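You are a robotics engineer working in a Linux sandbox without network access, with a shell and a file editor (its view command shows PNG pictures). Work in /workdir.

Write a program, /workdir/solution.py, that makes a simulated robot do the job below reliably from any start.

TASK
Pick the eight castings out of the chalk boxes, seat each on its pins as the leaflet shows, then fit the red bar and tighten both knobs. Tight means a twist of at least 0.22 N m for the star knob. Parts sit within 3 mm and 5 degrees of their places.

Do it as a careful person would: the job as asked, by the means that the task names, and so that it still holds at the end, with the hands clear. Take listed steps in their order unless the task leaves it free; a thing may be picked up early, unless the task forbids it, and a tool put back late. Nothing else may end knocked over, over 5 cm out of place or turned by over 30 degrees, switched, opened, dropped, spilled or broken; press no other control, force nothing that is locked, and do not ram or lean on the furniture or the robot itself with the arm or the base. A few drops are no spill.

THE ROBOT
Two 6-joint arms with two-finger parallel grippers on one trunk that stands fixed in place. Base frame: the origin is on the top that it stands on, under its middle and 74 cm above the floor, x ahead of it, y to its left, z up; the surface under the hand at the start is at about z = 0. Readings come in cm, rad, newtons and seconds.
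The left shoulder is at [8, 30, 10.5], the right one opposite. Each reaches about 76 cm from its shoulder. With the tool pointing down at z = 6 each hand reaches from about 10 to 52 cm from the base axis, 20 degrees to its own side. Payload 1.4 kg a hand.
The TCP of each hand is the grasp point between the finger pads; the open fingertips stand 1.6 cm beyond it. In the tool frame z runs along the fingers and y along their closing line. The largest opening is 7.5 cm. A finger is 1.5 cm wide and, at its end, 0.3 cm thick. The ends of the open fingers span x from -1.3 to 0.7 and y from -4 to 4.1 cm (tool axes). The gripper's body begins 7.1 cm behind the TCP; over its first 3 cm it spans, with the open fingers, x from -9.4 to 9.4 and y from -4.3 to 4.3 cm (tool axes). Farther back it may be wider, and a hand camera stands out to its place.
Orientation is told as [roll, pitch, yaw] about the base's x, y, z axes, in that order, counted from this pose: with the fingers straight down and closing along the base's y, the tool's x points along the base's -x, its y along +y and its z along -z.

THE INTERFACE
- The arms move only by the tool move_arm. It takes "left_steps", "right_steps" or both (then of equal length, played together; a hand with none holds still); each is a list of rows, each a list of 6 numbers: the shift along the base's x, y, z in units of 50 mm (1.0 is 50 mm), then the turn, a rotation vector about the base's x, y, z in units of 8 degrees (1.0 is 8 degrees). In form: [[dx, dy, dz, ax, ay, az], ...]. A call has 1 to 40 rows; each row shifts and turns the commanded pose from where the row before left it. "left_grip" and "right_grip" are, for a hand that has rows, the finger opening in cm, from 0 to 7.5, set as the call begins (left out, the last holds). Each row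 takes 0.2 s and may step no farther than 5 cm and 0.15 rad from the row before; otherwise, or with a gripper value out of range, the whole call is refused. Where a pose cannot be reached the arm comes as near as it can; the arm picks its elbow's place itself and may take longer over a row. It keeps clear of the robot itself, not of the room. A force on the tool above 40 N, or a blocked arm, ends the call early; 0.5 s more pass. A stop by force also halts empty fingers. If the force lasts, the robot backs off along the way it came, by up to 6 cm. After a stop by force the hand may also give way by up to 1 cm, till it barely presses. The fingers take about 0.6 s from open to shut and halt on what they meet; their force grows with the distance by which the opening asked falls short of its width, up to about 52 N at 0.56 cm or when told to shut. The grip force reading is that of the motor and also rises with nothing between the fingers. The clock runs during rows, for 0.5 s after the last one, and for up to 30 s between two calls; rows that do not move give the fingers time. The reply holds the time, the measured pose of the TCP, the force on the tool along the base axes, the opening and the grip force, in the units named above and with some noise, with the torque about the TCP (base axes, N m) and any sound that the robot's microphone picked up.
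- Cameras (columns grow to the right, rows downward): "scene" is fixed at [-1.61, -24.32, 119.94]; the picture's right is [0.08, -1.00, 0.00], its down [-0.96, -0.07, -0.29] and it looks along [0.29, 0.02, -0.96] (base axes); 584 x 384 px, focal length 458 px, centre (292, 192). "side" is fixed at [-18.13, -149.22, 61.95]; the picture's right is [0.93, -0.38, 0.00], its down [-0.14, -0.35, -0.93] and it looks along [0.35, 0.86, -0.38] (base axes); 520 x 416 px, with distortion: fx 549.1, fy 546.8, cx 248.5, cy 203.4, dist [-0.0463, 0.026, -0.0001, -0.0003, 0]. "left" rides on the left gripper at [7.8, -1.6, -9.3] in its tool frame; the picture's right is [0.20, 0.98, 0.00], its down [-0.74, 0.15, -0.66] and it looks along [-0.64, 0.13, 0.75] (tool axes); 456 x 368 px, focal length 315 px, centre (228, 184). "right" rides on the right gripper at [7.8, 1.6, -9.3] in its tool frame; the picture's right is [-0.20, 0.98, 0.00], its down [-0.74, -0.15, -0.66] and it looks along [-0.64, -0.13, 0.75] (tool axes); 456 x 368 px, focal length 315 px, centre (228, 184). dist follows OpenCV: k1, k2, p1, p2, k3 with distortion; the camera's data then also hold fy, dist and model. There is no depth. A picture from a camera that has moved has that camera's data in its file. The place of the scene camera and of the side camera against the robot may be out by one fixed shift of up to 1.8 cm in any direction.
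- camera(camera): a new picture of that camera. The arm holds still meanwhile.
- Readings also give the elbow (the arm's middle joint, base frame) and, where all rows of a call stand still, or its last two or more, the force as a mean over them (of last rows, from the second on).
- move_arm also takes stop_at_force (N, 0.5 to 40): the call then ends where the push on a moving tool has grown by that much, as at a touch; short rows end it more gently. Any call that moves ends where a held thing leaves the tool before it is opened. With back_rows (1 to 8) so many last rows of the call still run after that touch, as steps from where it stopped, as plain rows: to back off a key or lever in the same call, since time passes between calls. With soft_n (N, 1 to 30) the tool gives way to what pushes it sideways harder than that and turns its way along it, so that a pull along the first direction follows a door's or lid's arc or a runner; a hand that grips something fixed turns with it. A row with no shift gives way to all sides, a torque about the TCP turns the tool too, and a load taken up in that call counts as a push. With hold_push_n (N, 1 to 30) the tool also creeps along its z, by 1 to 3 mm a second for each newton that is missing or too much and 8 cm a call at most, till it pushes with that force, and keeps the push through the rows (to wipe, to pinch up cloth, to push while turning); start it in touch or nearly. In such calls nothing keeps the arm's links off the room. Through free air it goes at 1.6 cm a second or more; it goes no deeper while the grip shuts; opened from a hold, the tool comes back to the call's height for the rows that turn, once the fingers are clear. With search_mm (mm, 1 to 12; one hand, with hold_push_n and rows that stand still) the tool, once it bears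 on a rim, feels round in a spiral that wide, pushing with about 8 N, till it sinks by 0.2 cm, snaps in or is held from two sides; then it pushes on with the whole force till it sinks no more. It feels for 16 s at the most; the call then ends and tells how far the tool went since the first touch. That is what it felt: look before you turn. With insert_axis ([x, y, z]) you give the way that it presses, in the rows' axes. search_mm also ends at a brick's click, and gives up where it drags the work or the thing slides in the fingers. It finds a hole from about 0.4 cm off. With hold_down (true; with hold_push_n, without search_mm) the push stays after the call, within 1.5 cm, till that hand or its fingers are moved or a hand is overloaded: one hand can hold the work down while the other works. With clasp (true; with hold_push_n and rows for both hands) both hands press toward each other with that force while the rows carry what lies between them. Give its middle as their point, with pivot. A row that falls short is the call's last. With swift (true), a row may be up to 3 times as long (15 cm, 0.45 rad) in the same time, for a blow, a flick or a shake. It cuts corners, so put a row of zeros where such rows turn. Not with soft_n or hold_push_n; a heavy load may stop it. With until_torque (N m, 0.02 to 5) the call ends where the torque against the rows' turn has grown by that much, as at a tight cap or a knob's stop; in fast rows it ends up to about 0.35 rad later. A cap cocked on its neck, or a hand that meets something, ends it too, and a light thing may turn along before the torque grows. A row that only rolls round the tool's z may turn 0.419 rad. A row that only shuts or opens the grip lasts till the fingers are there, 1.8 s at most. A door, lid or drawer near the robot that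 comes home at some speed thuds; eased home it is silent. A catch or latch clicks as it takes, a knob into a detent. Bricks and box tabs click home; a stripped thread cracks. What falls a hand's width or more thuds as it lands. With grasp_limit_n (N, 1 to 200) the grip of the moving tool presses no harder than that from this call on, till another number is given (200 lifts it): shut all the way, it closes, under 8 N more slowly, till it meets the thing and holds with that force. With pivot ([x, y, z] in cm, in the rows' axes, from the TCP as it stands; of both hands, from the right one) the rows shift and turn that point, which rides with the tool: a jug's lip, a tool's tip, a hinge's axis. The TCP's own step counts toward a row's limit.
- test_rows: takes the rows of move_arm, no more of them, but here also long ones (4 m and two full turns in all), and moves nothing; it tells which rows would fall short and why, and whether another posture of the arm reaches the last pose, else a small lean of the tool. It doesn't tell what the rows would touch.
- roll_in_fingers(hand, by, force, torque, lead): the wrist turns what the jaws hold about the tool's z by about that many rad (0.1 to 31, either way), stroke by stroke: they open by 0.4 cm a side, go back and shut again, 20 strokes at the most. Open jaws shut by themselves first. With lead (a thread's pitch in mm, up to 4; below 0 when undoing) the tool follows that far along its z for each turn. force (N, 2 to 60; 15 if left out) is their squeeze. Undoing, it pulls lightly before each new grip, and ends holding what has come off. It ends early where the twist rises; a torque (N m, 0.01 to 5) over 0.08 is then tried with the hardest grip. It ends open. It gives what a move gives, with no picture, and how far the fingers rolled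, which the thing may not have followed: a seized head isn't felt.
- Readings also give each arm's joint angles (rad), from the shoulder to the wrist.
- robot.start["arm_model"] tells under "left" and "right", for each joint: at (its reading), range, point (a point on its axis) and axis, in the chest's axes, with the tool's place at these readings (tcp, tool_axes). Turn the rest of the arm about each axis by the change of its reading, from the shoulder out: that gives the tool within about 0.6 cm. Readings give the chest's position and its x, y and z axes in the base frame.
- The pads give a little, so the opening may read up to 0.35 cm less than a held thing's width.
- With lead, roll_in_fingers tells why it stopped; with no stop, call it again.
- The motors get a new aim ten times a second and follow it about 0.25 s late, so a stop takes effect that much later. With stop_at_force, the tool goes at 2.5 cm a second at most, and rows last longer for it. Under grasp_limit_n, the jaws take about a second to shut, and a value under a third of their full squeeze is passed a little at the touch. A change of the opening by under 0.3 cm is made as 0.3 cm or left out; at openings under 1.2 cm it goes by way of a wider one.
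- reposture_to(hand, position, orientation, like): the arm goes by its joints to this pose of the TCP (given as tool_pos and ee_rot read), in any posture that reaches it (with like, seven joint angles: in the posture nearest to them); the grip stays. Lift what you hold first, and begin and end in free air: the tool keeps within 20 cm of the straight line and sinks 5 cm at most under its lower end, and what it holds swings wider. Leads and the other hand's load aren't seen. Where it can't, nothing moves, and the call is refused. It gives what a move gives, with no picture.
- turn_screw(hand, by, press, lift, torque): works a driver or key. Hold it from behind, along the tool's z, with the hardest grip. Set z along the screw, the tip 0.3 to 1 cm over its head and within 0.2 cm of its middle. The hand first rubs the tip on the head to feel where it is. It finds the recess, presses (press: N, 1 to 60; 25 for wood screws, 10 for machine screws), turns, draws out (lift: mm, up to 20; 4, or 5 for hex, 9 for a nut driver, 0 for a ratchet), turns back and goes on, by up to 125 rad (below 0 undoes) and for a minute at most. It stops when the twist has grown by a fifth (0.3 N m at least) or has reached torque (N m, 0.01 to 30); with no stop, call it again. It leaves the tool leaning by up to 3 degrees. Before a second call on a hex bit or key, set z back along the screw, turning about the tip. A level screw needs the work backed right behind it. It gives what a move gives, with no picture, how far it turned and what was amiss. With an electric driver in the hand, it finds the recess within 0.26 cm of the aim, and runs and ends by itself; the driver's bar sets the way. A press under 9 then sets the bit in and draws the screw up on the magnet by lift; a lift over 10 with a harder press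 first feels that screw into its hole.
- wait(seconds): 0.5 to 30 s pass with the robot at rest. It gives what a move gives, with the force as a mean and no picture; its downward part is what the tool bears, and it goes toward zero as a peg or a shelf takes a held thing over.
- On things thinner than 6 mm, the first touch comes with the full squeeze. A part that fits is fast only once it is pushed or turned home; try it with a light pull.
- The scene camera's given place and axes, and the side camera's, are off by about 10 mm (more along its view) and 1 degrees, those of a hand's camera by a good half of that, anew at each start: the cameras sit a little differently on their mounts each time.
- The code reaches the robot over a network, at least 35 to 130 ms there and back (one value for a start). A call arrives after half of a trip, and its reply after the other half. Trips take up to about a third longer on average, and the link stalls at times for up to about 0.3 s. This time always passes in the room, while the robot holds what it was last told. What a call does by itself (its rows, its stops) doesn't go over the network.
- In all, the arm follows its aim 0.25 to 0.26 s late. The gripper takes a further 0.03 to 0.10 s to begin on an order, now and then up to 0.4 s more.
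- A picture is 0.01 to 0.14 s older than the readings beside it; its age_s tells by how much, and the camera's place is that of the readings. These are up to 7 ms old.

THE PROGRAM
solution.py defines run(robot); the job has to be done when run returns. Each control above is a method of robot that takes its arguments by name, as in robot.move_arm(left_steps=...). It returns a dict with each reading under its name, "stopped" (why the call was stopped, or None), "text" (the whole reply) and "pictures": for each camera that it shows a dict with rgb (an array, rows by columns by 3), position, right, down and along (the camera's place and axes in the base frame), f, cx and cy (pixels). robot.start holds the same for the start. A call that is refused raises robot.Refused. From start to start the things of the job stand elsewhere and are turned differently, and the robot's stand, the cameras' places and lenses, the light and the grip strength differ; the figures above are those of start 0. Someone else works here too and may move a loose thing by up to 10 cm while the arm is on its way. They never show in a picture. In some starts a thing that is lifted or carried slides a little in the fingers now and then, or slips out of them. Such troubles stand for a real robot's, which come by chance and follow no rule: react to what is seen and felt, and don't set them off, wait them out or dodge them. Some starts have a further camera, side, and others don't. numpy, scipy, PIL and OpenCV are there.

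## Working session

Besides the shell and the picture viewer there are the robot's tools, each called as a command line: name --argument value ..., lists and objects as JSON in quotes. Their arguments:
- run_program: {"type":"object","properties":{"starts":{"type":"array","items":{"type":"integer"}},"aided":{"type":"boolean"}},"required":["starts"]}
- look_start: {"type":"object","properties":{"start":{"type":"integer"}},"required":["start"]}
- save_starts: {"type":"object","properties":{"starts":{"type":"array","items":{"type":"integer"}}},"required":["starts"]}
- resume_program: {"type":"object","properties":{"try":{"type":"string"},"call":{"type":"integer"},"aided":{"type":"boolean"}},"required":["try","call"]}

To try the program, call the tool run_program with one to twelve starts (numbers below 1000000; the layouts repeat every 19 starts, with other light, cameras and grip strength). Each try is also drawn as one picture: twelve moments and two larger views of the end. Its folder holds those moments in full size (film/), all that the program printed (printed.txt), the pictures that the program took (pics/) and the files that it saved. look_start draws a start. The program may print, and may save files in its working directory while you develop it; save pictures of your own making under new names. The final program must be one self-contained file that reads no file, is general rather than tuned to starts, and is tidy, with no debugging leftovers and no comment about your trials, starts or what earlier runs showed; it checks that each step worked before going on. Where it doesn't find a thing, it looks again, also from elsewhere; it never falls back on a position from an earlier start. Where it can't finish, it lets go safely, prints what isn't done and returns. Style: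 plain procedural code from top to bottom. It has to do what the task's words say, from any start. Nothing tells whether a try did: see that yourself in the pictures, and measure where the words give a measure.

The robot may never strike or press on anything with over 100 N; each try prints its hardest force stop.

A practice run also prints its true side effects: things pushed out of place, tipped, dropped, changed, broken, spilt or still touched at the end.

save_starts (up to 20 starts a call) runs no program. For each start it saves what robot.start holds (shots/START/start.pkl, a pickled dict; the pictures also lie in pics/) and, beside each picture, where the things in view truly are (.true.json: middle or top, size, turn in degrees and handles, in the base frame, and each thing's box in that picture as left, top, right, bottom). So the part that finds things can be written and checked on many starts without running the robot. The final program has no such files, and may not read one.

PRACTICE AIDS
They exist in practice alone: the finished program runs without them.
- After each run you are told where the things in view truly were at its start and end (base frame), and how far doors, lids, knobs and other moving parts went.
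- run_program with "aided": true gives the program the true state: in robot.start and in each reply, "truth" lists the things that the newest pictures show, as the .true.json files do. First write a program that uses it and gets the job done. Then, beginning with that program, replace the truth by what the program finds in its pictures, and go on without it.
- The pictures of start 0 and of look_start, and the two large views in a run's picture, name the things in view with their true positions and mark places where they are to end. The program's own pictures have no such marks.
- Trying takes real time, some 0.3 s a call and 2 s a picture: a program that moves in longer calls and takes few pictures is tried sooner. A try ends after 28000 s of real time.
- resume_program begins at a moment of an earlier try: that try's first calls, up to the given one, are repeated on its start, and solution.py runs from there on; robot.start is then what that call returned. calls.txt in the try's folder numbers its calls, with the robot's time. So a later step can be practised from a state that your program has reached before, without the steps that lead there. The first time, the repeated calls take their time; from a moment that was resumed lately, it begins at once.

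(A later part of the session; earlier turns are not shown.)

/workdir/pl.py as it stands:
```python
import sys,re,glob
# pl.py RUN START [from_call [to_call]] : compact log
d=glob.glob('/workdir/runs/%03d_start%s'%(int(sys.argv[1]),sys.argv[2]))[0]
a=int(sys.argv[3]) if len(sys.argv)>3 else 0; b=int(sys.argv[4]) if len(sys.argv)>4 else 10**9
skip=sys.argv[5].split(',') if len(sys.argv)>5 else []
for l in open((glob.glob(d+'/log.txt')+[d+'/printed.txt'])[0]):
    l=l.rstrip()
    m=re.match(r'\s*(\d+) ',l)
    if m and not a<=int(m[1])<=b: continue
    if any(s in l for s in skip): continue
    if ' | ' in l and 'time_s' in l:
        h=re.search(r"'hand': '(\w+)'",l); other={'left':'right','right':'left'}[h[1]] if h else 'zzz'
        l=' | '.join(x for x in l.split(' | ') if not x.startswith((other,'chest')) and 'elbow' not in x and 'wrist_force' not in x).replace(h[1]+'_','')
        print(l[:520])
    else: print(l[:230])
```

run_program --starts '[19,21,23,25,26,27,28,29,31,32,33,34]' --aided true

```text
start 19: the program ran to its end; ended at 1257 s after 561 calls; force stops 0; side effects: none; picture: runs/012_start19/film.png
truly, at the start (base frame, cm): left-hand steering arm middle [35.5, -70.9, 1.0], turned -126.0 degrees; right-hand hub carrier middle [8.8, -13.2, 1.0], turned -136.0 degrees; drop link middle [29.6, 23.8, 1.0], turned -66.0 degrees; right-hand caliper bracket middle [13.3, -53.4, 1.0], turned 97.0 degrees; left-hand caliper bracket middle [32.9, 2.0, 1.0], turned -108.0 degrees; wishbone middle [45.4, -49.8, 1.0], turned 66.0 degrees; right-hand steering arm middle [11.7, 15.3, 1.0], turned -167.0 degrees; left-hand hub carrier middle [50.8, -72.1, 1.0], turned -7.0 degrees; keeper bar middle [50.5, -19.4, 1.2], turned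 -90.0 degrees; star knob middle [50.0, 12.3, 1.4], turned 14.0 degrees; star knob middle [63.4, -58.9, 1.4], turned 2.0 degrees; calculator middle [66.5, 31.0, 1.0], turned -102.0 degrees
truly, at the end (base frame, cm): left-hand steering arm middle [37.7, -14.2, 2.8], turned -90.0 degrees; right-hand hub carrier middle [37.6, -21.4, 2.8], turned -90.0 degrees; drop link middle [37.7, -28.6, 2.8], turned -90.0 degrees; right-hand caliper bracket middle [37.7, -35.8, 2.8], turned -90.0 degrees; left-hand caliper bracket middle [26.3, -14.2, 2.8], turned 90.0 degrees; wishbone middle [26.7, -21.4, 2.8], turned 90.0 degrees; right-hand steering arm middle [26.4, -28.6, 2.8], turned 90.0 degrees; left-hand hub carrier middle [26.4, -35.8, 2.8], turned 90.0 degrees; keeper bar middle [32.0, -25.1, 5.0], turned 90.0 degrees; star knob middle [32.0, -9.2, 6.0], turned -104.0 degrees; star knob middle [32.0, -40.8, 6.0], turned 59.0 degrees
Done: castings seated, bar fitted, both knobs tight.

start 21: the program ran to its end; ended at 1111 s after 513 calls; force stops 0; side effects: none; picture: runs/012_start21/film.png
truly, at the start (base frame, cm): left-hand steering arm middle [44.0, -63.0, 1.0], turned 89.0 degrees; right-hand hub carrier middle [4.7, -12.2, 1.0], turned 85.0 degrees; drop link middle [49.4, 16.4, 1.0], turned -91.0 degrees; right-hand caliper bracket middle [8.4, -62.0, 1.0], turned 105.0 degrees; left-hand caliper bracket middle [31.8, 4.1, 1.0], turned 34.0 degrees; wishbone middle [31.2, -62.6, 1.0], turned -173.0 degrees; right-hand steering arm middle [16.3, 11.1, 1.0], turned 66.0 degrees; left-hand hub carrier middle [29.9, -49.2, 1.0], turned -12.0 degrees; keeper bar middle [48.7, -32.6, 1.2], turned -90.0 degrees; star knob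 middle [60.9, 2.9, 1.4], turned 85.0 degrees; star knob middle [52.9, -56.5, 1.4], turned 111.0 degrees; calculator middle [66.5, 31.0, 1.0], turned -102.0 degrees
truly, at the end (base frame, cm): left-hand steering arm middle [37.7, -14.2, 2.8], turned -90.0 degrees; right-hand hub carrier middle [37.6, -21.4, 2.8], turned -90.0 degrees; drop link middle [37.7, -28.6, 2.8], turned -90.0 degrees; right-hand caliper bracket middle [37.7, -35.8, 2.8], turned -90.0 degrees; left-hand caliper bracket middle [26.3, -14.2, 2.8], turned 90.0 degrees; wishbone middle [26.7, -21.4, 2.8], turned 90.0 degrees; right-hand steering arm middle [26.3, -28.6, 2.8], turned 91.0 degrees; left-hand hub carrier middle [26.4, -35.8, 2.8], turned 90.0 degrees; keeper bar middle [32.1, -25.0, 5.0], turned 90.0 degrees; star knob middle [32.0, -9.2, 6.0], turned 59.0 degrees; star knob middle [32.0, -40.8, 6.0], turned 121.0 degrees
Done: castings seated, bar fitted, both knobs tight.

start 23: the program ran to its end; ended at 1193 s after 526 calls; force stops 0; side effects: none; picture: runs/012_start23/film.png
truly, at the start (base frame, cm): left-hand steering arm middle [27.4, -43.0, 1.0], turned 166.0 degrees; right-hand hub carrier middle [14.3, 14.9, 1.0], turned 26.0 degrees; drop link middle [32.4, 48.3, 1.0], turned 177.0 degrees; right-hand caliper bracket middle [37.7, -28.9, 1.0], turned 68.0 degrees; left-hand caliper bracket middle [37.6, 18.7, 1.0], turned -46.0 degrees; wishbone middle [38.0, -38.6, 1.0], turned 96.0 degrees; right-hand steering arm middle [21.5, 42.4, 1.0], turned 131.0 degrees; left-hand hub carrier middle [14.6, -47.1, 1.0], turned -141.0 degrees; keeper bar middle [49.4, -3.3, 1.2], turned -91.0 degrees; star knob middle [40.1, 38.6, 1.4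], turned 107.0 degrees; star knob middle [52.4, -30.3, 1.4], turned -66.0 degrees; calculator middle [66.5, 51.0, 1.0], turned -102.0 degrees; pin jig leaflet middle [64.7, -0.4, 13.3], turned -91.0 degrees
truly, at the end (base frame, cm): left-hand steering arm middle [37.7, 5.8, 2.8], turned -90.0 degrees; right-hand hub carrier middle [37.6, -1.4, 2.8], turned -90.0 degrees; drop link middle [37.7, -8.6, 2.8], turned -90.0 degrees; right-hand caliper bracket middle [37.8, -15.8, 2.8], turned -90.0 degrees; left-hand caliper bracket middle [26.3, 5.8, 2.8], turned 90.0 degrees; wishbone middle [26.7, -1.4, 2.8], turned 90.0 degrees; right-hand steering arm middle [26.3, -8.6, 2.8], turned 90.0 degrees; left-hand hub carrier middle [26.4, -15.8, 2.8], turned 90.0 degrees; keeper bar middle [32.0, -5.1, 5.0], turned -90.0 degrees; star knob middle [32.0, 10.8, 6.0], turned 61.0 degrees; star knob middle [32.0, -20.8, 6.0], turned 166.0 degrees
Done: castings seated, bar fitted, both knobs tight.

start 25: the program ran to its end; ended at 1310 s after 591 calls; force stops 0; side effects: none; picture: runs/012_start25/film.png
truly, at the start (base frame, cm): left-hand steering arm middle [41.5, -34.0, 1.0], turned 105.0 degrees; right-hand hub carrier middle [45.0, 28.2, 1.0], turned 87.0 degrees; drop link middle [9.8, 7.5, 1.0], turned -21.0 degrees; right-hand caliper bracket middle [25.3, -45.7, 1.0], turned -169.0 degrees; left-hand caliper bracket middle [32.0, 20.2, 1.0], turned 31.0 degrees; wishbone middle [22.8, -34.6, 1.0], turned -96.0 degrees; right-hand steering arm middle [23.6, 31.8, 1.0], turned 110.0 degrees; left-hand hub carrier middle [5.3, -45.7, 1.0], turned 46.0 degrees; keeper bar middle [45.6, -4.8, 1.2], turned -84.0 degrees;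 star knob middle [22.1, 12.6, 1.4], turned -172.0 degrees; star knob middle [44.0, -45.3, 1.4], turned -82.0 degrees; pin jig leaflet middle [60.9, -10.0, 13.3], turned -90.0 degrees; calculator middle [61.5, 46.0, 1.0], turned -102.0 degrees; tape measure middle [63.5, -66.0, 3.3], turned -60.0 degrees
truly, at the end (base frame, cm): left-hand steering arm middle [32.7, 0.8, 2.8], turned -90.0 degrees; right-hand hub carrier middle [32.6, -6.4, 2.8], turned -90.0 degrees; drop link middle [32.7, -13.6, 2.8], turned -90.0 degrees; right-hand caliper bracket middle [32.7, -20.8, 2.8], turned -90.0 degrees; left-hand caliper bracket middle [21.3, 0.8, 2.8], turned 90.0 degrees; wishbone middle [21.7, -6.4, 2.8], turned 90.0 degrees; right-hand steering arm middle [21.4, -13.6, 2.8], turned 90.0 degrees; left-hand hub carrier middle [21.4, -20.8, 2.8], turned 90.0 degrees; keeper bar middle [27.0, -10.1, 5.0], turned -90.0 degrees; star knob middle [22.0, 12.5, 1.4], turned -166.0 degrees; star knob middle [27.0, 5.8, 6.0], turned 15.0 degrees
Not done: right knob

start 26: the program ran to its end; ended at 1267 s after 605 calls; force stops 0; side effects: none; picture: runs/012_start26/film.png
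truly, at the start (base frame, cm): left-hand steering arm middle [41.1, -43.8, 1.0], turned 86.0 degrees; right-hand hub carrier middle [14.1, 14.7, 1.0], turned 118.0 degrees; drop link middle [29.8, 32.1, 1.0], turned -53.0 degrees; right-hand caliper bracket middle [23.6, -15.0, 1.0], turned 78.0 degrees; left-hand caliper bracket middle [45.0, 30.5, 1.0], turned 106.0 degrees; wishbone middle [21.7, -35.4, 1.0], turned 70.0 degrees; right-hand steering arm middle [20.7, 48.6, 1.0], turned -165.0 degrees; left-hand hub carrier middle [53.2, -26.6, 1.0], turned 3.0 degrees; keeper bar middle [47.7, 1.4, 1.2], turned -89.0 degrees; star knob middle [48.5, 38.9, 1.4], turned 92.0 degrees; star knob middle [41.2, -21.0, 1.4], turned 118.0 degrees; pin jig leaflet middle [66.4, 11.3, 13.3], turned -92.0 degrees; tape measure middle [68.5, -51.0, 3.3], turned -60.0 degrees; calculator middle [66.5, 61.0, 1.0], turned -102.0 degrees
truly, at the end (base frame, cm): left-hand steering arm middle [37.7, 15.8, 2.8], turned -90.0 degrees; right-hand hub carrier middle [37.6, 8.6, 2.8], turned -90.0 degrees; drop link middle [37.7, 1.4, 2.8], turned -90.0 degrees; right-hand caliper bracket middle [37.7, -5.8, 2.8], turned -90.0 degrees; left-hand caliper bracket middle [26.3, 15.8, 2.8], turned 90.0 degrees; wishbone middle [26.6, 8.6, 2.8], turned 90.0 degrees; right-hand steering arm middle [26.4, 1.4, 2.8], turned 90.0 degrees; left-hand hub carrier middle [26.4, -5.8, 2.8], turned 91.0 degrees; keeper bar middle [32.0, 5.1, 5.0], turned -90.0 degrees; star knob middle [32.0, 20.8, 6.0], turned 135.0 degrees; star knob middle [32.0, -10.8, 6.0], turned 177.0 degrees
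Done: castings seated, bar fitted, both knobs tight.

start 27: the program ran to its end; ended at 1339 s after 587 calls; force stops 0; side effects: none; picture: runs/012_start27/film.png
truly, at the start (base frame, cm): left-hand steering arm middle [42.6, -52.4, 1.0], turned -41.0 degrees; right-hand hub carrier middle [54.2, 23.4, 1.0], turned -24.0 degrees; drop link middle [41.9, 26.9, 1.0], turned 6.0 degrees; right-hand caliper bracket middle [14.1, -42.1, 1.0], turned 91.0 degrees; left-hand caliper bracket middle [13.9, 0.5, 1.0], turned -40.0 degrees; wishbone middle [60.4, -48.9, 1.0], turned -59.0 degrees; right-hand steering arm middle [24.2, 28.9, 1.0], turned -146.0 degrees; left-hand hub carrier middle [28.4, -49.0, 1.0], turned 50.0 degrees; keeper bar middle [49.8, -6.3, 1.2], turned 95.0 degrees; star knob middle [22.6, 10.3, 1.4], turned 77.0 degrees; star knob middle [41.6, -36.3, 1.4], turned 104.0 degrees; calculator middle [66.5, 41.0, 1.0], turned -102.0 degrees
truly, at the end (base frame, cm): left-hand steering arm middle [37.7, -4.2, 2.8], turned -90.0 degrees; right-hand hub carrier middle [37.6, -11.3, 2.8], turned -89.0 degrees; drop link middle [37.7, -18.6, 2.8], turned -90.0 degrees; right-hand caliper bracket middle [37.7, -25.8, 2.8], turned -90.0 degrees; left-hand caliper bracket middle [26.3, -4.2, 2.8], turned 90.0 degrees; wishbone middle [26.7, -11.4, 2.8], turned 90.0 degrees; right-hand steering arm middle [26.4, -18.6, 2.8], turned 90.0 degrees; left-hand hub carrier middle [26.4, -25.8, 2.8], turned 90.0 degrees; keeper bar middle [32.0, -14.9, 5.0], turned 90.0 degrees; star knob middle [22.8, 11.0, 1.4], turned 72.0 degrees; star knob middle [32.0, 0.8, 6.0], turned 138.0 degrees
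Not done: right knob

start 28: the program ran to its end; ended at 1211 s after 553 calls; force stops 0; side effects: none; picture: runs/012_start28/film.png
truly, at the start (base frame, cm): left-hand steering arm middle [33.6, -20.0, 1.0], turned -173.0 degrees; right-hand hub carrier middle [9.9, 51.3, 1.0], turned -91.0 degrees; drop link middle [47.4, 64.7, 1.0], turned -96.0 degrees; right-hand caliper bracket middle [15.0, -1.9, 1.0], turned 137.0 degrees; left-hand caliper bracket middle [37.3, 55.5, 1.0], turned -62.0 degrees; wishbone middle [44.9, -4.0, 1.0], turned 43.0 degrees; right-hand steering arm middle [14.7, 64.8, 1.0], turned 63.0 degrees; left-hand hub carrier middle [18.9, -26.9, 1.0], turned -127.0 degrees; keeper bar middle [50.4, 27.2, 1.2], turned -90.0 degrees; star knob middle [60.9, 50.9, 1.4], turned -176.0 degrees; star knob middle [29.1, -9.4, 1.4], turned -42.0 degrees; tape measure middle [68.5, -31.0, 3.3], turned -60.0 degrees
truly, at the end (base frame, cm): left-hand steering arm middle [37.7, 35.8, 2.8], turned -90.0 degrees; right-hand hub carrier middle [37.6, 28.7, 2.8], turned -90.0 degrees; drop link middle [37.7, 21.4, 2.8], turned -90.0 degrees; right-hand caliper bracket middle [37.7, 14.2, 2.8], turned -90.0 degrees; left-hand caliper bracket middle [26.3, 35.8, 2.8], turned 90.0 degrees; wishbone middle [26.7, 28.6, 2.8], turned 90.0 degrees; right-hand steering arm middle [26.4, 21.4, 2.8], turned 90.0 degrees; left-hand hub carrier middle [26.4, 14.2, 2.8], turned 90.0 degrees; keeper bar middle [32.0, 25.0, 5.0], turned -90.0 degrees; star knob middle [32.0, 40.8, 6.0], turned 119.0 degrees; star knob middle [32.0, 9.2, 6.0], turned 41.0 degrees
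Done: castings seated, bar fitted, both knobs tight.

start 29: the program ran to its end; ended at 1201 s after 526 calls; force stops 0; side effects: none; picture: runs/012_start29/film.png
truly, at the start (base frame, cm): left-hand steering arm middle [46.4, -68.1, 1.0], turned 18.0 degrees; right-hand hub carrier middle [28.6, 11.3, 1.0], turned -111.0 degrees; drop link middle [16.4, 2.1, 1.0], turned 173.0 degrees; right-hand caliper bracket middle [11.0, -47.9, 1.0], turned 141.0 degrees; left-hand caliper bracket middle [27.2, -2.0, 1.0], turned 145.0 degrees; wishbone middle [30.0, -55.9, 1.0], turned -117.0 degrees; right-hand steering arm middle [38.6, 25.4, 1.0], turned -177.0 degrees; left-hand hub carrier middle [16.7, -67.1, 1.0], turned 99.0 degrees; keeper bar middle [49.8, -35.8, 1.2], turned -91.0 degrees; star knob middle [50.0, -3.4, 1.4], turned -148.0 degrees; star knob middle [24.9, -46.4, 1.4], turned -97.0 degrees; calculator middle [66.5, 31.0, 1.0], turned -102.0 degrees
truly, at the end (base frame, cm): left-hand steering arm middle [37.7, -14.2, 2.8], turned -90.0 degrees; right-hand hub carrier middle [37.6, -21.4, 2.8], turned -90.0 degrees; drop link middle [37.7, -28.6, 2.8], turned -90.0 degrees; right-hand caliper bracket middle [37.7, -35.8, 2.8], turned -90.0 degrees; left-hand caliper bracket middle [26.3, -14.2, 2.8], turned 89.0 degrees; wishbone middle [26.7, -21.4, 2.8], turned 90.0 degrees; right-hand steering arm middle [19.6, 3.3, 1.0], turned -178.0 degrees; left-hand hub carrier middle [26.4, -35.8, 2.8], turned 90.0 degrees; keeper bar middle [49.8, -35.8, 1.2], turned -91.0 degrees; star knob middle [50.0, -3.4, 1.4], turned -148.0 degrees; star knob middle [24.9, -46.4, 1.4], turned -97.0 degrees
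Not done: near steering arm, red bar, left knob, right knob

start 31: the program ran to its end; ended at 1463 s after 643 calls; force stops 0; side effects: pj carrier lh on the floor; picture: runs/012_start31/film.png
truly, at the start (base frame, cm): left-hand steering arm middle [49.6, -16.2, 1.0], turned -56.0 degrees; right-hand hub carrier middle [17.0, 43.7, 1.0], turned -55.0 degrees; drop link middle [23.9, 62.8, 1.0], turned -92.0 degrees; right-hand caliper bracket middle [12.6, 9.0, 1.0], turned 172.0 degrees; left-hand caliper bracket middle [40.8, 54.3, 1.0], turned -38.0 degrees; wishbone middle [50.0, -1.5, 1.0], turned 175.0 degrees; right-hand steering arm middle [6.1, 59.7, 1.0], turned -163.0 degrees; left-hand hub carrier middle [16.3, -19.7, 1.0], turned -141.0 degrees; keeper bar middle [49.4, 24.0, 1.2], turned -99.0 degrees; star knob middle [55.4, 55.4, 1.4], turned 172.0 degrees; star knob middle [25.1, -3.6, 1.4], turned 104.0 degrees; tape measure middle [68.5, -31.0, 3.3], turned -60.0 degrees
truly, at the end (base frame, cm): left-hand steering arm middle [49.8, -16.0, 1.0], turned -57.0 degrees; right-hand hub carrier middle [35.5, -13.7, 1.0], turned -170.0 degrees; drop link middle [35.3, 23.3, 2.2], turned -102.0 degrees; right-hand caliper bracket middle [30.5, -24.5, 2.5], turned -68.0 degrees; left-hand caliper bracket middle [23.0, 39.1, 3.8], turned 47.0 degrees; wishbone middle [50.0, -1.5, 1.0], turned 175.0 degrees; right-hand steering arm middle [19.6, 58.6, 1.0], turned 95.0 degrees; left-hand hub carrier middle [33.2, -57.1, -73.0], turned 21.0 degrees; keeper bar middle [33.6, 26.8, 4.7], turned -113.0 degrees; star knob middle [64.9, 53.9, 1.4], turned -34.0 degrees; star knob middle [14.1, 27.2, 1.4], turned 8.0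 degrees; pin jig leaflet middle [65.9, 25.1, 13.3], turned -90.0 degrees

start 32: the program ran to its end; ended at 884 s after 391 calls; force stops 0; side effects: none; picture: runs/012_start32/film.png
truly, at the start (base frame, cm): left-hand steering arm middle [46.0, -26.4, 1.0], turned 28.0 degrees; right-hand hub carrier middle [18.9, 40.3, 1.0], turned 177.0 degrees; drop link middle [31.4, 65.1, 1.0], turned 108.0 degrees; right-hand caliper bracket middle [35.3, -8.7, 1.0], turned 2.0 degrees; left-hand caliper bracket middle [47.8, 40.9, 1.0], turned 49.0 degrees; wishbone middle [15.2, -15.8, 1.0], turned -138.0 degrees; right-hand steering arm middle [10.8, 53.9, 1.0], turned 62.0 degrees; left-hand hub carrier middle [27.2, -33.7, 1.0], turned -24.0 degrees; keeper bar middle [48.3, 14.8, 1.2], turned -91.0 degrees; star knob middle [29.1, 39.9, 1.4], turned -80.0 degrees; star knob middle [27.9, -23.5, 1.4], turned 90.0 degrees; pin jig leaflet middle [63.8, 11.5, 13.3], turned -85.0 degrees; tape measure middle [68.5, -41.0, 3.3], turned -60.0 degrees
truly, at the end (base frame, cm): left-hand steering arm middle [57.2, -31.9, 2.0], turned -127.0 degrees; right-hand hub carrier middle [37.6, 18.7, 2.8], turned -90.0 degrees; drop link middle [29.1, 1.5, 2.5], turned 31.0 degrees; right-hand caliper bracket middle [22.6, -37.0, 1.0], turned 166.0 degrees; left-hand caliper bracket middle [-0.7, 48.8, 1.0], turned 154.0 degrees; wishbone middle [15.9, -15.9, 1.0], turned -143.0 degrees; right-hand steering arm middle [29.8, 49.3, 1.0], turned 86.0 degrees; left-hand hub carrier middle [26.4, 4.3, 2.8], turned 90.0 degrees; keeper bar middle [37.2, 55.6, 1.2], turned -73.0 degrees; star knob middle [17.0, 39.9, 1.4], turned -133.0 degrees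; star knob middle [28.2, 17.8, 2.7], turned 123.0 degrees; calculator middle [66.5, 71.0, 1.0], turned -102.0 degrees

start 33: the program ran to its end; ended at 728 s after 321 calls; force stops 0; side effects: none; picture: runs/012_start33/film.png
truly, at the start (base frame, cm): left-hand steering arm middle [39.2, -69.1, 1.0], turned 42.0 degrees; right-hand hub carrier middle [27.4, -4.8, 1.0], turned -85.0 degrees; drop link middle [41.2, 15.8, 1.0], turned -170.0 degrees; right-hand caliper bracket middle [16.2, -36.1, 1.0], turned 6.0 degrees; left-hand caliper bracket middle [11.4, -6.3, 1.0], turned -24.0 degrees; wishbone middle [44.2, -52.9, 1.0], turned -63.0 degrees; right-hand steering arm middle [19.8, 8.1, 1.0], turned -54.0 degrees; left-hand hub carrier middle [24.1, -60.8, 1.0], turned 83.0 degrees; keeper bar middle [49.4, -25.9, 1.2], turned -98.0 degrees; star knob middle [42.3, -0.5, 1.4], turned -8.0 degrees; star knob middle [27.5, -47.8, 1.4], turned 127.0 degrees; calculator middle [66.5, 31.0, 1.0], turned -102.0 degrees
truly, at the end (base frame, cm): left-hand steering arm middle [42.6, -76.8, 1.0], turned 37.0 degrees; right-hand hub carrier middle [37.6, -21.4, 2.8], turned -91.0 degrees; drop link middle [43.8, 34.2, 1.0], turned -87.0 degrees; right-hand caliper bracket middle [48.8, 18.8, 1.0], turned 173.0 degrees; left-hand caliper bracket middle [26.3, -14.2, 2.8], turned 89.0 degrees; wishbone middle [33.7, -17.5, 3.1], turned 2.0 degrees; right-hand steering arm middle [21.1, 9.1, 1.0], turned -53.0 degrees; left-hand hub carrier middle [26.9, 40.2, 1.0], turned 36.0 degrees; keeper bar middle [38.4, -23.8, 5.6], turned -130.0 degrees; star knob middle [21.8, -0.2, 1.4], turned -70.0 degrees; star knob middle [33.9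, -24.6, 2.6], turned 73.0 degrees; pin jig leaflet middle [67.2, -27.0, 13.3], turned -91.0 degrees

start 34: the program ran to its end; ended at 701 s after 319 calls; force stops 0; side effects: none; picture: runs/012_start34/film.png
truly, at the start (base frame, cm): left-hand steering arm middle [41.1, -33.1, 1.0], turned 175.0 degrees; right-hand hub carrier middle [13.6, 14.5, 1.0], turned 129.0 degrees; drop link middle [56.2, 28.3, 1.0], turned -74.0 degrees; right-hand caliper bracket middle [21.4, -31.4, 1.0], turned 100.0 degrees; left-hand caliper bracket middle [40.8, 23.7, 1.0], turned 48.0 degrees; wishbone middle [25.0, -47.3, 1.0], turned 99.0 degrees; right-hand steering arm middle [27.7, 26.1, 1.0], turned -37.0 degrees; left-hand hub carrier middle [53.4, -47.8, 1.0], turned -72.0 degrees; keeper bar middle [50.2, -8.3, 1.2], turned 88.0 degrees; star knob middle [41.3, 14.3, 1.4], turned 39.0 degrees; star knob middle [62.5, -33.8, 1.4], turned 11.0 degrees; calculator middle [66.5, 51.0, 1.0], turned -102.0 degrees; pin jig leaflet middle [65.6, -8.0, 13.3], turned -88.0 degrees
truly, at the end (base frame, cm): left-hand steering arm middle [22.4, -41.8, 1.0], turned 111.0 degrees; right-hand hub carrier middle [28.2, -11.8, 3.7], turned -165.0 degrees; drop link middle [37.7, -8.6, 2.8], turned -90.0 degrees; right-hand caliper bracket middle [26.9, 0.7, 2.2], turned 16.0 degrees; left-hand caliper bracket middle [32.1, 38.1, 1.0], turned 42.0 degrees; wishbone middle [40.0, -35.1, 1.0], turned 16.0 degrees; right-hand steering arm middle [36.7, 38.4, 1.1], turned -46.0 degrees; left-hand hub carrier middle [26.4, -15.9, 2.8], turned 90.0 degrees; keeper bar middle [23.1, -51.5, 1.2], turned 14.0 degrees; star knob middle [34.7, -5.8, 2.6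], turned -70.0 degrees; star knob middle [62.5, -33.8, 1.4], turned 11.0 degrees
```

```bash
cd /workdir; for s in 25 27; do n=$(grep "CHECKPOINT install right knob" runs/012_start$s/log.txt | awk '{print $1}'); python pl.py 12 $s $n $((n+22)) "reposture" | cut -c1-200| head -48; done
```

```text
 485 1034.2   look #121 <27.49 9.27 9.65 yaw 73.5 tilt 4.7>
 485 1034.2   match left knob 0.93 seen 1.00 d [-0.02 -0.02 15.11] [ 0.01 -0.13  0.06]
 485 1034.2   TRUE [22.0, 12.5, 1.4] y-166 t59 [27.0, 5.8, 6.0] y15 t0
 485 1034.2 => True
 485 1034.2 CHECKPOINT install right knob
 485 1034.2 find  right knob
 487 1046.0   drive r 32 err [ 0.02 -0.42  0.18] dq [ 0.57  1.   -1.95  1.22 -0.02  0.79] F [2.3, 2.0, -1.5] Mz 0.01 gap 7.5
 490 1047.6   scene #122
 490 1047.6   survey {'right knob': '<60.80 -63.20 0.00 yaw 0.0 tilt 0.0>'} leaflet [[ 50.89 -30.81] [ 51.64  11.44]]
 490 1047.6   plan right knob <60.80 -63.20 0.00 yaw 0.0 tilt 0.0> None
 491 1056.7   drive r 19 err [0.58 0.43 1.39] dq [ 0.64 -1.13 -0.51 -0.27  0.03 -0.36] F [-6.5, 4.1, -3.6] Mz 0.06 gap 7.5
 492 1056.7   look #123 <54.18 -58.39 10.37 yaw -30.8 tilt 31.9>
 492 1056.7   recognise   right knob [ 60.8 -63.2   1.5] 12
 492 1056.7     match right knob 0.42 seen 1.00 d [ -0.08  -0.07 -30.44] [ 1.28 -1.52 -0.4 ]
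 492 1056.7   => False
 493 1059.3   drive r 6 err [-0.14  0.38 -0.26] dq [0.29 0.04 0.25 0.56 0.02 0.07] F [4.7, -2.6, 1.9] Mz -0.01 gap 7.5
 494 1059.3   look #124 <48.35 -55.32 12.33 yaw -30.8 tilt 29.1>
 494 1059.3   recognise   right knob [ 60.8 -63.2   1.5] 17
 494 1059.3     match right knob 0.55 seen 1.00 d [ -0.06   0.05 -10.01] [ 0.47 -1.03 -0.24]
 494 1059.3   => False
 495 1066.8   drive r 18 err [ 0.12  0.22 -0.04] dq [-0.07  0.17 -0.19  0.73 -0.02  0.48] F [-4.3, -4.8, 2.0] Mz -0.02 gap 7.5
 496 1066.8   scene #125
 496 1066.8   survey {'right knob': '<21.40 13.20 0.00 yaw 0.0 tilt 0.0>'} leaflet [[ 50.89 -30.81] [ 51.64  11.44]]
 496 1066.8   plan right knob <21.40 13.20 0.00 yaw 0.0 tilt 0.0> {side=right grip=123 spot=None turn=3.40} lean 0 cost 0.1
 498 1083.2   drive r 36 err [-0.31 -0.03  0.71] dq [ 0.32 -0.55 -0.75  0.96  0.18 -0.29] F [-0.8, -5.9, -1.4] Mz -0.04 gap 7.5
 499 1083.2   look #126 <21.78 13.24 10.53 yaw -180.0 tilt 9.8>
 499 1083.2   recognise   right knob [21.4 13.2  1.5] 12
 499 1083.2     match right knob 0.49 seen 1.00 d [ 0.   -0.05 12.5 ] [ 0.6  -0.33  0.28]
 499 1083.2   => False
 500 1090.4   drive r 16 err [-0.27 -0.42 -0.1 ] dq [ 0.19 -0.18  0.5   0.72 -0.02 -0.05] F [1.8, 4.1, 2.0] Mz 0.06 gap 7.5
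 501 1090.4   look #127 <17.95 3.61 16.78 yaw 70.5 tilt 9.0>
 501 1090.4   recognise   right knob [21.4 13.2  1.5] 17
 501 1090.4     match right knob 0.53 seen 1.00 d [ 0.03  0.05 18.68] [-0.36 -0.07 -0.12]
 501 1090.4     match right knob 0.39 seen 1.00 d [-0.04  0.   21.33] [-0.81 -0.98  0.15]
 501 1090.4   => False
 502 1094.8   drive l 15 err [ 0.05  0.11 -0.22] dq [ 0.15  0.51 -0.   -0.12 -0.41 -0.68] F [1.0, 3.1, 1.6] Mz -0.03 gap 7.5
 503 1100.3   drive r 22 err [ 0.03 -0.03 -0.09] dq [-0.03 -0.11  0.33 -0.38  0.15  0.18] F [1.7, -2.6, 2.6] Mz 0.03 gap 7.5
 504 1100.3   scene #128
 504 1100.3   survey {'right knob': '<2.00 61.00 0.00 yaw 0.0 tilt 0.0>'} leaflet [[ 50.89 -30.81] [ 51.64  11.44]]
 504 1100.3   plan right knob <2.00 61.00 0.00 yaw 0.0 tilt 0.0> None
 505 1104.0   drive l 8 err [ 0.07  0.05 -0.06] dq [-0.2   0.54 -0.46  0.39  0.14  0.19] F [1.0, 0.4, 1.5] Mz 0.03 gap 7.5
 506 1104.0   look #129 <2.20 59.17 9.57 yaw 97.3 tilt 0.4>
 506 1104.0   recognise   right knob [ 2.  61.   1.5] 12
 506 1104.0   => False
 507 1106.6   drive l 6 err [ 0.01 -0.05 -0.14] dq [ 0.23 -0.07  0.39 -0.2  -0.42 -0.42] F [-1.0, 2.6, 1.7] Mz 0.0 gap 7.5
 484 1060.6   look #119 <32.50 1.78 11.63 yaw 15.5 tilt 3.0>
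 484 1060.6   jig n 213 0.97 [ 0.96  0.18 -0.19] [-0.09 -0.05 -0.11]
 484 1060.6   match left knob 0.96 seen 1.00 d [-0.1  -0.08 18.06] [-0.16  0.01  0.27]
 484 1060.6   TRUE [22.8, 11.0, 1.4] y72 t59 [32.0, 0.8, 6.0] y138 t0
 484 1060.6 => True
 484 1060.6 CHECKPOINT install right knob
 484 1060.6 find  right knob
 484 1060.6   plan right knob <22.60 11.60 0.00 yaw 0.0 tilt 0.0> {side=right grip=123 spot=None turn=3.14} lean 0 cost 0.1
 486 1070.8   drive r 21 err [-0.   -0.15  0.08] dq [-0.09  0.05 -0.32  0.61  0.08  0.1 ] F [1.8, 6.9, 1.8] Mz -0.03 gap 7.45
 489 1072.5   look #120 <24.69 11.52 9.75 yaw -179.8 tilt 0.3>
 489 1072.5   recognise   right knob [22.6 11.6  1.5] 12
 489 1072.5     match right knob 0.45 seen 1.00 d [-0.07  0.13 21.1 ] [-0.57 -0.32  0.14]
 489 1072.5   => False
 490 1077.5   drive r 17 err [-0.1   0.02 -0.01] dq [ 0.15  0.32 -0.41  0.43 -0.01 -0.19] F [1.5, 5.0, 3.1] Mz 0.04 gap 7.45
 491 1077.5   look #121 <18.94 2.51 16.89 yaw 68.2 tilt 9.6>
 491 1077.5   recognise   right knob [22.6 11.6  1.5] 17
 491 1077.5     match right knob 0.53 seen 1.00 d [ -0.09  -0.   -28.48] [-0.22 -0.03 -0.03]
 491 1077.5     match right knob 0.34 seen 1.00 d [-0.03 -0.01 17.66] [-0.5  -0.6   0.05]
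 491 1077.5   => False
 492 1082.1   drive l 14 err [0.3  0.05 0.07] dq [-0.02 -0.48  0.62 -0.06 -0.65  0.52] F [3.7, -3.0, -2.0] Mz 0.03 gap 7.5
 494 1092.1   drive r 32 err [-0.49 -0.2   0.54] dq [ 0.17  0.28 -1.58  0.24 -1.07 -0.39] F [1.5, 0.6, 0.9] Mz 0.0 gap 7.45
 495 1092.1   scene #122
 495 1092.1   survey {'right knob': '<-9.40 0.00 0.00 yaw 0.0 tilt 0.0>'} leaflet [[ 56.43 -39.86] [ 55.43   2.64]]
 495 1092.1   plan right knob <-9.40 0.00 0.00 yaw 0.0 tilt 0.0> None
 497 1109.1   drive l 37 err [0.2  0.28 0.26] dq [ 0.69  0.21 -0.82  1.55  0.06 -1.18] F [1.5, -1.7, 1.5] Mz 0.05 gap 7.5
 498 1109.1   look #123 <7.09 10.90 16.01 yaw -147.5 tilt 29.6>
 498 1109.1   recognise   right knob [-9.4  0.   1.5] 12
 498 1109.1   => False
 499 1111.3   drive l 3 err [-0.01  0.26  0.27] dq [ 0.08  0.26 -0.86  1.51  0.07 -0.84] F [1.8, -0.6, 1.0] Mz -0.04 gap 7.5
 500 1111.3   look #124 <6.90 10.88 16.00 yaw -147.7 tilt 29.6>
 500 1111.3   recognise   right knob [-9.4  0.   1.5] 17
 500 1111.3   => False
 501 1117.4   drive l 23 err [0.33 0.18 0.17] dq [-0.29  0.83 -1.28  0.44 -0.08  0.85] F [-0.9, -2.9, -3.3] Mz -0.05 gap 7.5
 502 1121.4   drive r 14 err [-0.08  0.33 -0.15] dq [ 0.01 -0.28  0.61  0.22  0.25 -0.03] F [1.7, -2.4, 2.5] Mz 0.03 gap 7.45
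 503 1121.4   scene #125
 503 1121.4   survey {'right knob': '<7.40 -56.40 0.00 yaw 0.0 tilt 0.0>'} leaflet [[ 56.43 -39.86] [ 55.43   2.64]]
 503 1121.4   plan right knob <7.40 -56.40 0.00 yaw 0.0 tilt 0.0> {side=right grip=163 spot=None turn=2.09} lean 0 cost 0.1
 504 1126.1   drive r 8 err [-0.12 -0.03 -0.06] dq [-0.15  0.15 -0.03 -0.05 -0.12  0.27] F [0.1, -0.3, 0.9] Mz -0.02 gap 7.45
 505 1126.1   look #126 <8.38 -54.58 9.56 yaw -119.9 tilt 0.2>
 505 1126.1   recognise   right knob [  7.4 -56.4   1.5] 12
 505 1126.1   => False
 506 1129.1   drive r 7 err [-0.01  0.21  0.13] dq [-0.35 -0.5   0.05  0.28  0.57  0.26] F [-0.4, -1.7, 1.9] Mz 0.04 gap 7.45
```

```bash
cd /workdir; n=$(grep "CHECKPOINT install near steering" runs/012_start29/log.txt | head -1| awk '{print $1}'); python pl.py 12 29 $n $((n+60)) "reposture" | cut -c1-200| head -90
```

```text
 255  490.9   look #68 <25.06 -21.45 7.74 yaw -0.8 tilt 8.0>
 255  490.9   jig n 1200 0.96 [0.18 0.03 0.15] [-0.03  0.13  0.02]
 255  490.9   match wishbone 0.90 seen 1.00 d [-0.06 -0.09 -0.16] [ 0.06 -0.02  0.04]
 255  490.9   TRUE [26.7, -21.4, 2.8] y90 t0
 255  490.9 => True
 255  490.9 CHECKPOINT install near steering arm
 255  490.9 find  near steering arm
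 255  490.9   plan near steering arm <39.77 26.67 0.00 yaw -87.4 tilt 0.0> {side=right grip=118 spot=None turn=0.00} lean 38 cost 5.5
 256  495.4   drive r 15 err [-0.19 -0.09 -0.01] dq [-0.47  0.2  -0.2   0.31 -0.11 -0.82] F [-1.6, 2.7, -2.4] Mz -0.09 gap 7.5
 257  499.2   drive l 13 err [ 0.02  0.42 -0.54] dq [ 0.57  0.84  0.23 -0.25  0.37  0.04] F [0.0, 0.0, 1.3] Mz -0.02 gap 7.5
 258  499.2   look #69 <37.77 27.26 9.06 yaw -5.0 tilt 0.9>
 258  499.2   recognise   near steering arm [39.77 26.67  1.5 ] 12
 258  499.2     match near steering arm 1.00 seen 1.00 d [-0.08  0.09  0.4 ] [-0.02  0.24 -0.4 ]
 258  499.2     match near steering arm 0.84 seen 0.79 d [ 0.04 -0.05  1.54] [ 0.11 -0.16 -0.29]
 258  499.2     match near hub carrier 0.51 seen 1.00 d [-0.   -0.31  0.34] [-0.04  0.1  -0.17]
 258  499.2   => True
 258  499.2 => True
 259  499.2 scene #70
 259  499.2 plan near steering arm <38.46 25.87 -0.21 yaw -87.6 tilt 0.0> {side=left grip=14 spot=<16.00 9.00 0.00 yaw -165.0 tilt 0.0> turn=0.00} lean 8 cost 0.2
 259  499.2 pick  left near steering arm 14
 260  504.3   drive l 12 err [ 0.03  0.4  -0.51] dq [ 1.1   1.28 -0.34  0.06 -0.85 -1.41] F [4.4, -1.0, 0.0] Mz -0.05 gap 7.5
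 261  504.3   look #71 <38.01 24.10 5.33 yaw 64.1 tilt 6.9>
 261  504.3   match near steering arm 1.00 seen 1.00 d [-0.18  0.01  0.41] [ 0.12  0.18 -0.03]
 262  506.2   drive l 2 err [ 0.03  0.28 -0.31] dq [ 0.82  1.17 -0.71  0.48 -0.72 -1.28] F [0.4, 0.7, 1.5] Mz -0.04 gap 7.5
 263  507.6   drive l 1 err [-0.14  0.39 -0.51] dq [ 0.68  0.52  0.56 -0.48 -0.1  -0.52] F [3.9, -1.7, 0.7] Mz -0.03 gap 7.5
 264  509.0   drive l 1 err [ 0.28  0.25 -0.02] dq [ 0.47  0.31 -0.36 -0.18  0.04 -0.16] F [0.0, -0.5, -1.7] Mz 0.0 gap 7.5
 265  509.0   look #72 <38.54 24.09 3.92 yaw 65.2 tilt 8.1>
 265  509.0   match near steering arm 0.98 seen 1.00 d [-0.37  0.02  0.01] [-0.04 -0.04 -0.  ]
 266  510.2   fingers 3.7 gap 3.7 force 0.1
 267  512.0   drive l 3 err [-0.06  0.03 -0.11] dq [-0.1   0.29 -0.14  0.08  0.2  -0.88] F [-0.5, 1.2, 2.2] Mz 0.03 gap 3.7
 267  512.0   take  left near steering arm <1.73 -0.34 2.02 yaw 152.0 tilt 8.0> 1.70 4.00
 268  513.0     fingers 0.0 gap 1.6 force 53.5
 269  515.2     drive l 5 err [-0.1   0.27 -0.18] dq [ 0.44 -0.31  0.82 -0.68 -0.04 -0.52] F [-0.7, 1.8, -2.0] Mz -0.06 gap 1.6
 269  515.2   => True
 269  515.2 => True
 269  515.2 set_down  left <16.00 9.00 0.00 yaw -165.0 tilt 0.0>
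 270  519.7   drive l 16 err [-0.39  0.46 -0.32] dq [-0.17 -0.62  1.34 -0.3  -0.42 -0.41] F [1.7, -2.5, -0.1] Mz 0.03 gap 1.57
 271  519.7   look #73 <13.35 9.43 5.10 yaw -14.5 tilt 7.6>
 271  519.7   match near steering arm 0.93 seen 0.61 d [-0.84 -0.48 -0.1 ] [ 0.13 -0.02 -0.04]
 271  519.7   hold True [-0.49  0.83  0.17] [ 0.1  -0.06  0.01] TRUE [15.0, 10.2, 3.8] y104 t1
 272  521.8   drive l 4 err [-0.05  0.35 -0.42] dq [-0.06  0.03  0.98 -0.64  0.32 -0.48] F [-0.7, 0.2, 1.1] Mz 0.01 gap 1.57
 273  523.7   drive l 3 err [-0.26  0.48  0.27] dq [ 0.14 -0.64 -0.03  1.52 -0.34 -0.22] F [-1.4, 0.5, 8.9] Mz 0.1 gap 1.57
 273  523.7   let_go  left 3.57
 274  524.7     fingers 3.6 gap 3.55 force 0.0
 275  527.1     drive l 6 err [-0.15  0.18 -0.08] dq [-0.32 -0.42  0.53 -0.06  0.21  0.2 ] F [0.9, 0.0, -1.9] Mz -0.03 gap 3.55
 275  527.1 find  near steering arm
 275  527.1   plan near steering arm <15.72 9.50 0.35 yaw -165.1 tilt 0.9> {side=right grip=13 spot=None turn=0.00} lean 0 cost 0.3
 276  532.9   drive l 22 err [0.17 0.4  0.07] dq [ 0.17  1.29 -1.5   0.54 -0.25 -0.16] F [-0.7, -2.7, -3.1] Mz -0.02 gap 3.55
 277  538.9   drive r 24 err [-0.42  0.13  0.13] dq [-0.05  0.48 -0.73  0.67  1.63  0.19] F [-1.4, -5.2, -2.8] Mz 0.04 gap 7.5
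 278  538.9   look #74 <13.37 10.09 10.12 yaw -13.0 tilt 1.7>
 278  538.9   recognise   near steering arm [15.72  9.5   1.85] 12
 278  538.9     match near steering arm 0.99 seen 1.00 d [ 0.03 -0.18 -0.61] [ 0.   -0.01  0.09]
 278  538.9     match near steering arm 0.66 seen 1.00 d [-0.02  0.01 -0.25] [ 0.06 -0.04  0.04]
 278  538.9     match near hub carrier 0.54 seen 1.00 d [ 0.09 -0.24  0.34] [-0.15  0.   -0.13]
 278  538.9     match near hub carrier 0.54 seen 0.66 d [0.02 0.03 0.89] [0.   0.12 0.03]
 278  538.9   => True
 278  538.9 => True
 278  538.9 plan near steering arm <16.04 9.63 0.04 yaw -165.1 tilt 0.0> {side=right grip=13 spot=None turn=0.00} lean 0 cost 0.3
 278  538.9 pick  right near steering arm 13
 279  541.4   drive r 4 err [ 0.16  0.1  -0.11] dq [-0.17  0.62 -0.71  0.34  0.01  0.2 ] F [1.1, 4.7, 0.5] Mz -0.05 gap 7.5
 280  541.4   look #75 <14.65 9.54 6.04 yaw -13.2 tilt 0.2>
 280  541.4   match near steering arm 0.99 seen 1.00 d [-0.03 -0.19 -0.22] [-0.24 -0.04  0.15]
 281  543.4   drive r 3 err [-0.12 -0.03 -0.12] dq [ 0.17  0.09  0.13 -0.07 -0.04  0.13] F [-0.1, -0.3, 2.3] Mz -0.06 gap 7.5
 282  543.4   look #76 <14.62 9.51 4.12 yaw -13.1 tilt 0.2>
 282  543.4   match near steering arm 0.99 seen 1.00 d [-0.05 -0.35 -0.06] [ 0.12 -0.05 -0.01]
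 283  544.6   fingers 3.7 gap 3.7 force 0.1
 284  546.4   drive r 3 err [-0.09 -0.05  0.  ] dq [ 0.1   0.13 -0.21  0.36  0.01  0.08] F [-0.4, 1.1, 1.5] Mz 0.01 gap 3.7
 284  546.4   take  right near steering arm <1.53 -0.23 1.95 yaw 152.0 tilt 0.0> 1.70 4.00
 285  547.4     fingers 0.0 gap 1.58 force 54.2
 286  549.7     drive r 5 err [-0.11  0.09 -0.08] dq [ 0.09  0.24 -0.15 -0.04  0.22  0.2 ] F [0.7, 0.2, -2.5] Mz -0.01 gap 1.58
 286  549.7   => True
 286  549.7 => True
 286  549.7 seat  right 0.00
 287  552.2   STOPPED stopped in row 7 (right hand): the held thing left the tool; the commanded pose is now the measured one
 287  552.2   TEXT stopped in row 7 (right hand): the held thing left the tool; the commanded pose is now the measured one
 287  552.2   drive r 24 err [-2.47 30.53  0.56] dq [ 57.42  27.77 -32.54   2.64   0.14 -46.6 ] F [-1.0, -0.4, 0.6] Mz 0.01 gap 0.0
 287  552.2 => False
 287  552.2 let_go  right 7.50
 288  553.4   fingers 7.5 gap 7.49 force 0.0
 289  555.8   drive r 6 err [ 0.04 -0.    0.03] dq [-0.11  0.03 -0.08  0.01  0.13  0.22] F [0.8, 0.6, -2.7] Mz 0.0 gap 7.49
 289  555.8 find  near steering arm
 289  555.8   plan near steering arm <24.50 1.78 0.00 yaw -169.0 tilt 0.0> {side=right grip=13 spot=None turn=0.00} lean 0 cost 0.3
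 290  557.8   drive r 3 err [ 0.07 -0.19 -0.22] dq [-0.18 -0.15  0.69 -0.4  -0.16 -0.03] F [-0.5, -0.4, 0.5] Mz 0.07 gap 7.49
 293  559.4   look #77 <22.71 2.28 9.40 yaw -17.2 tilt 0.3>
 293  559.4   recognise   near steering arm [24.5   1.78  1.5 ] 12
 293  559.4     match near steering arm 0.60 seen 1.00 d [ 0.   -0.15  0.9 ] [-0.02 -0.   -0.04]
 293  559.4     match near steering arm 0.62 seen 1.00 d [-0.03  0.14  3.4 ] [ 0.07  0.19 -0.06]
 293  559.4     match near hub carrier 0.63 seen 0.48 d [0.   0.09 0.62] [-0.01 -0.02  0.1 ]
 293  559.4   => False
 294  561.0   fingers 7.5 gap 7.46 force 0.0
```

```bash
cd /workdir; python pl.py 12 29 294 312 "reposture,drive" | cut -c1-160| head -30; for s in 25 27; do grep -n -B3 -A2 -E "left the tool" runs/012_start$s/log.txt | cut -c1-170 | head -12; grep -E "plan (left|right) knob" runs/012_start$s/log.txt | head -5 | cut -c1-170; done;  Z=1 python dv.py 12_29 77 78; cp v/a.png v/b.png;  Z=1 python dv.py 12_27 120 121; python -c "
import cv2,numpy as np
cv2.imwrite('v/a.png',np.vstack([cv2.imread('v/b.png'),cv2.imread('v/a.png')]))"
```

```text
 294  561.0   fingers 7.5 gap 7.46 force 0.0
 298  575.8   look #78 <18.78 10.47 16.65 yaw -58.0 tilt 11.4>
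 298  575.8   recognise   near steering arm [24.5   1.78  1.5 ] 17
 298  575.8     match near steering arm 0.64 seen 1.00 d [ 0.01  0.02 -0.49] [ 0.05 -0.03  0.07]
 298  575.8     match near steering arm 0.62 seen 0.70 d [ 0.17  0.26 -0.99] [ 0.02  0.04 -0.02]
 298  575.8     match near steering arm 0.61 seen 1.00 d [-0.06 -0.06  0.07] [0.04 0.01 0.03]
 298  575.8     match near hub carrier 0.71 seen 0.57 d [ 0.03 -0.19 -3.55] [-0.   -0.25  0.05]
 298  575.8     match near hub carrier 0.69 seen 0.70 d [-0.06 -0.05  3.03] [-0.03  0.12  0.02]
 298  575.8   => False
 301  588.6   scene #79
 301  588.6   survey {'red bar': '<50.00 -36.00 0.00 yaw -90.0 tilt 0.0>', 'near hub carrier': '<15.84 -68.15 0.00 yaw -171.4 tilt 0.0>', 'left knob': '<50.40 -
 301  588.6   plan near steering arm <18.31 7.05 0.00 yaw -32.9 tilt 0.0> {side=right grip=13 spot=None turn=0.00} lean 0 cost 0.3
 304  605.0   look #80 <18.61 4.79 9.03 yaw 119.4 tilt 2.4>
 304  605.0   recognise   near steering arm [18.31  7.05  1.5 ] 12
 304  605.0     match near steering arm 0.88 seen 0.69 d [ 0.   -0.06 -0.17] [-0.04  0.    0.12]
 304  605.0     match near steering arm 0.85 seen 0.36 d [-0.02  0.12  1.91] [0.07 0.08 0.14]
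 304  605.0     match near hub carrier 0.61 seen 0.50 d [-0.08  0.12  4.12] [-0.02  0.35  0.17]
 304  605.0   => False
 306  608.7   look #81 <15.31 -2.12 17.03 yaw 71.5 tilt 10.2>
 306  608.7   recognise   near steering arm [18.31  7.05  1.5 ] 17
 306  608.7     match near steering arm 0.91 seen 0.71 d [0.08 0.18 0.7 ] [ 0.08 -0.06  0.15]
 306  608.7     match near steering arm 0.65 seen 1.00 d [-0.04 -0.09  1.25] [-0.01  0.11  0.13]
 306  608.7   => False
 309  618.5   scene #82
 309  618.5   survey {'red bar': '<50.00 -36.00 0.00 yaw -90.0 tilt 0.0>', 'left knob': '<50.40 -3.00 0.00 yaw 0.0 tilt 0.0>', 'near steering arm': '<21.92 3.66
 309  618.5   plan near steering arm <21.92 3.66 0.00 yaw 91.7 tilt 0.0> {side=right grip=104 spot=None turn=0.00} lean 8 cost 3.0
 311  625.3   look #83 <19.93 2.56 9.66 yaw 30.1 tilt 0.6>
 311  625.3   recognise   near steering arm [21.92  3.66  1.5 ] 12
 311  625.3     match near steering arm 0.57 seen 1.00 d [-0.03  0.   -0.69] [-0.03 -0.03  0.07]
 311  625.3     match near steering arm 0.61 seen 0.95 d [-0.08  0.12  0.41] [ 0.   -0.03  0.09]
 351  668.3   plan left knob <2.00 61.00 0.00 yaw 0.0 tilt 0.0> {side=left grip=3 spot=None turn=5.24} lean 0 cost 0.1
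 359  693.2   plan left knob <21.40 13.20 0.00 yaw 0.0 tilt 0.0> {side=left grip=3 spot=None turn=5.24} lean 0 cost 0.1
 367  722.7   plan left knob <7.60 74.80 0.00 yaw 0.0 tilt 0.0> {side=left grip=3 spot=None turn=5.24} lean 0 cost 0.1
 374  740.5   plan left knob <60.80 -63.20 0.00 yaw 0.0 tilt 0.0> None 
 392  775.3 plan left knob <43.42 -44.62 0.02 yaw -21.2 tilt 0.0> {side=right grip=3 spot=None turn=1.83} lean 0 cost 0.1
 370  719.6   plan left knob <-9.40 0.00 0.00 yaw 0.0 tilt 0.0> None 
 379  747.2   plan left knob <22.60 11.60 0.00 yaw 0.0 tilt 0.0> {side=left grip=3 spot=None turn=5.50} lean 0 cost 0.1
 387  781.0   plan left knob <41.00 -36.20 0.00 yaw 0.0 tilt 0.0> {side=right grip=163 spot=None turn=3.67} lean 0 cost 0.1
 391  794.0 plan left knob <41.21 -36.10 0.01 yaw -16.1 tilt 0.0> {side=right grip=3 spot=None turn=1.57} lean 0 cost 0.1
 484 1060.6   plan right knob <22.60 11.60 0.00 yaw 0.0 tilt 0.0> {side=right grip=123 spot=None turn=3.14} lean 0 cost 0.1
```

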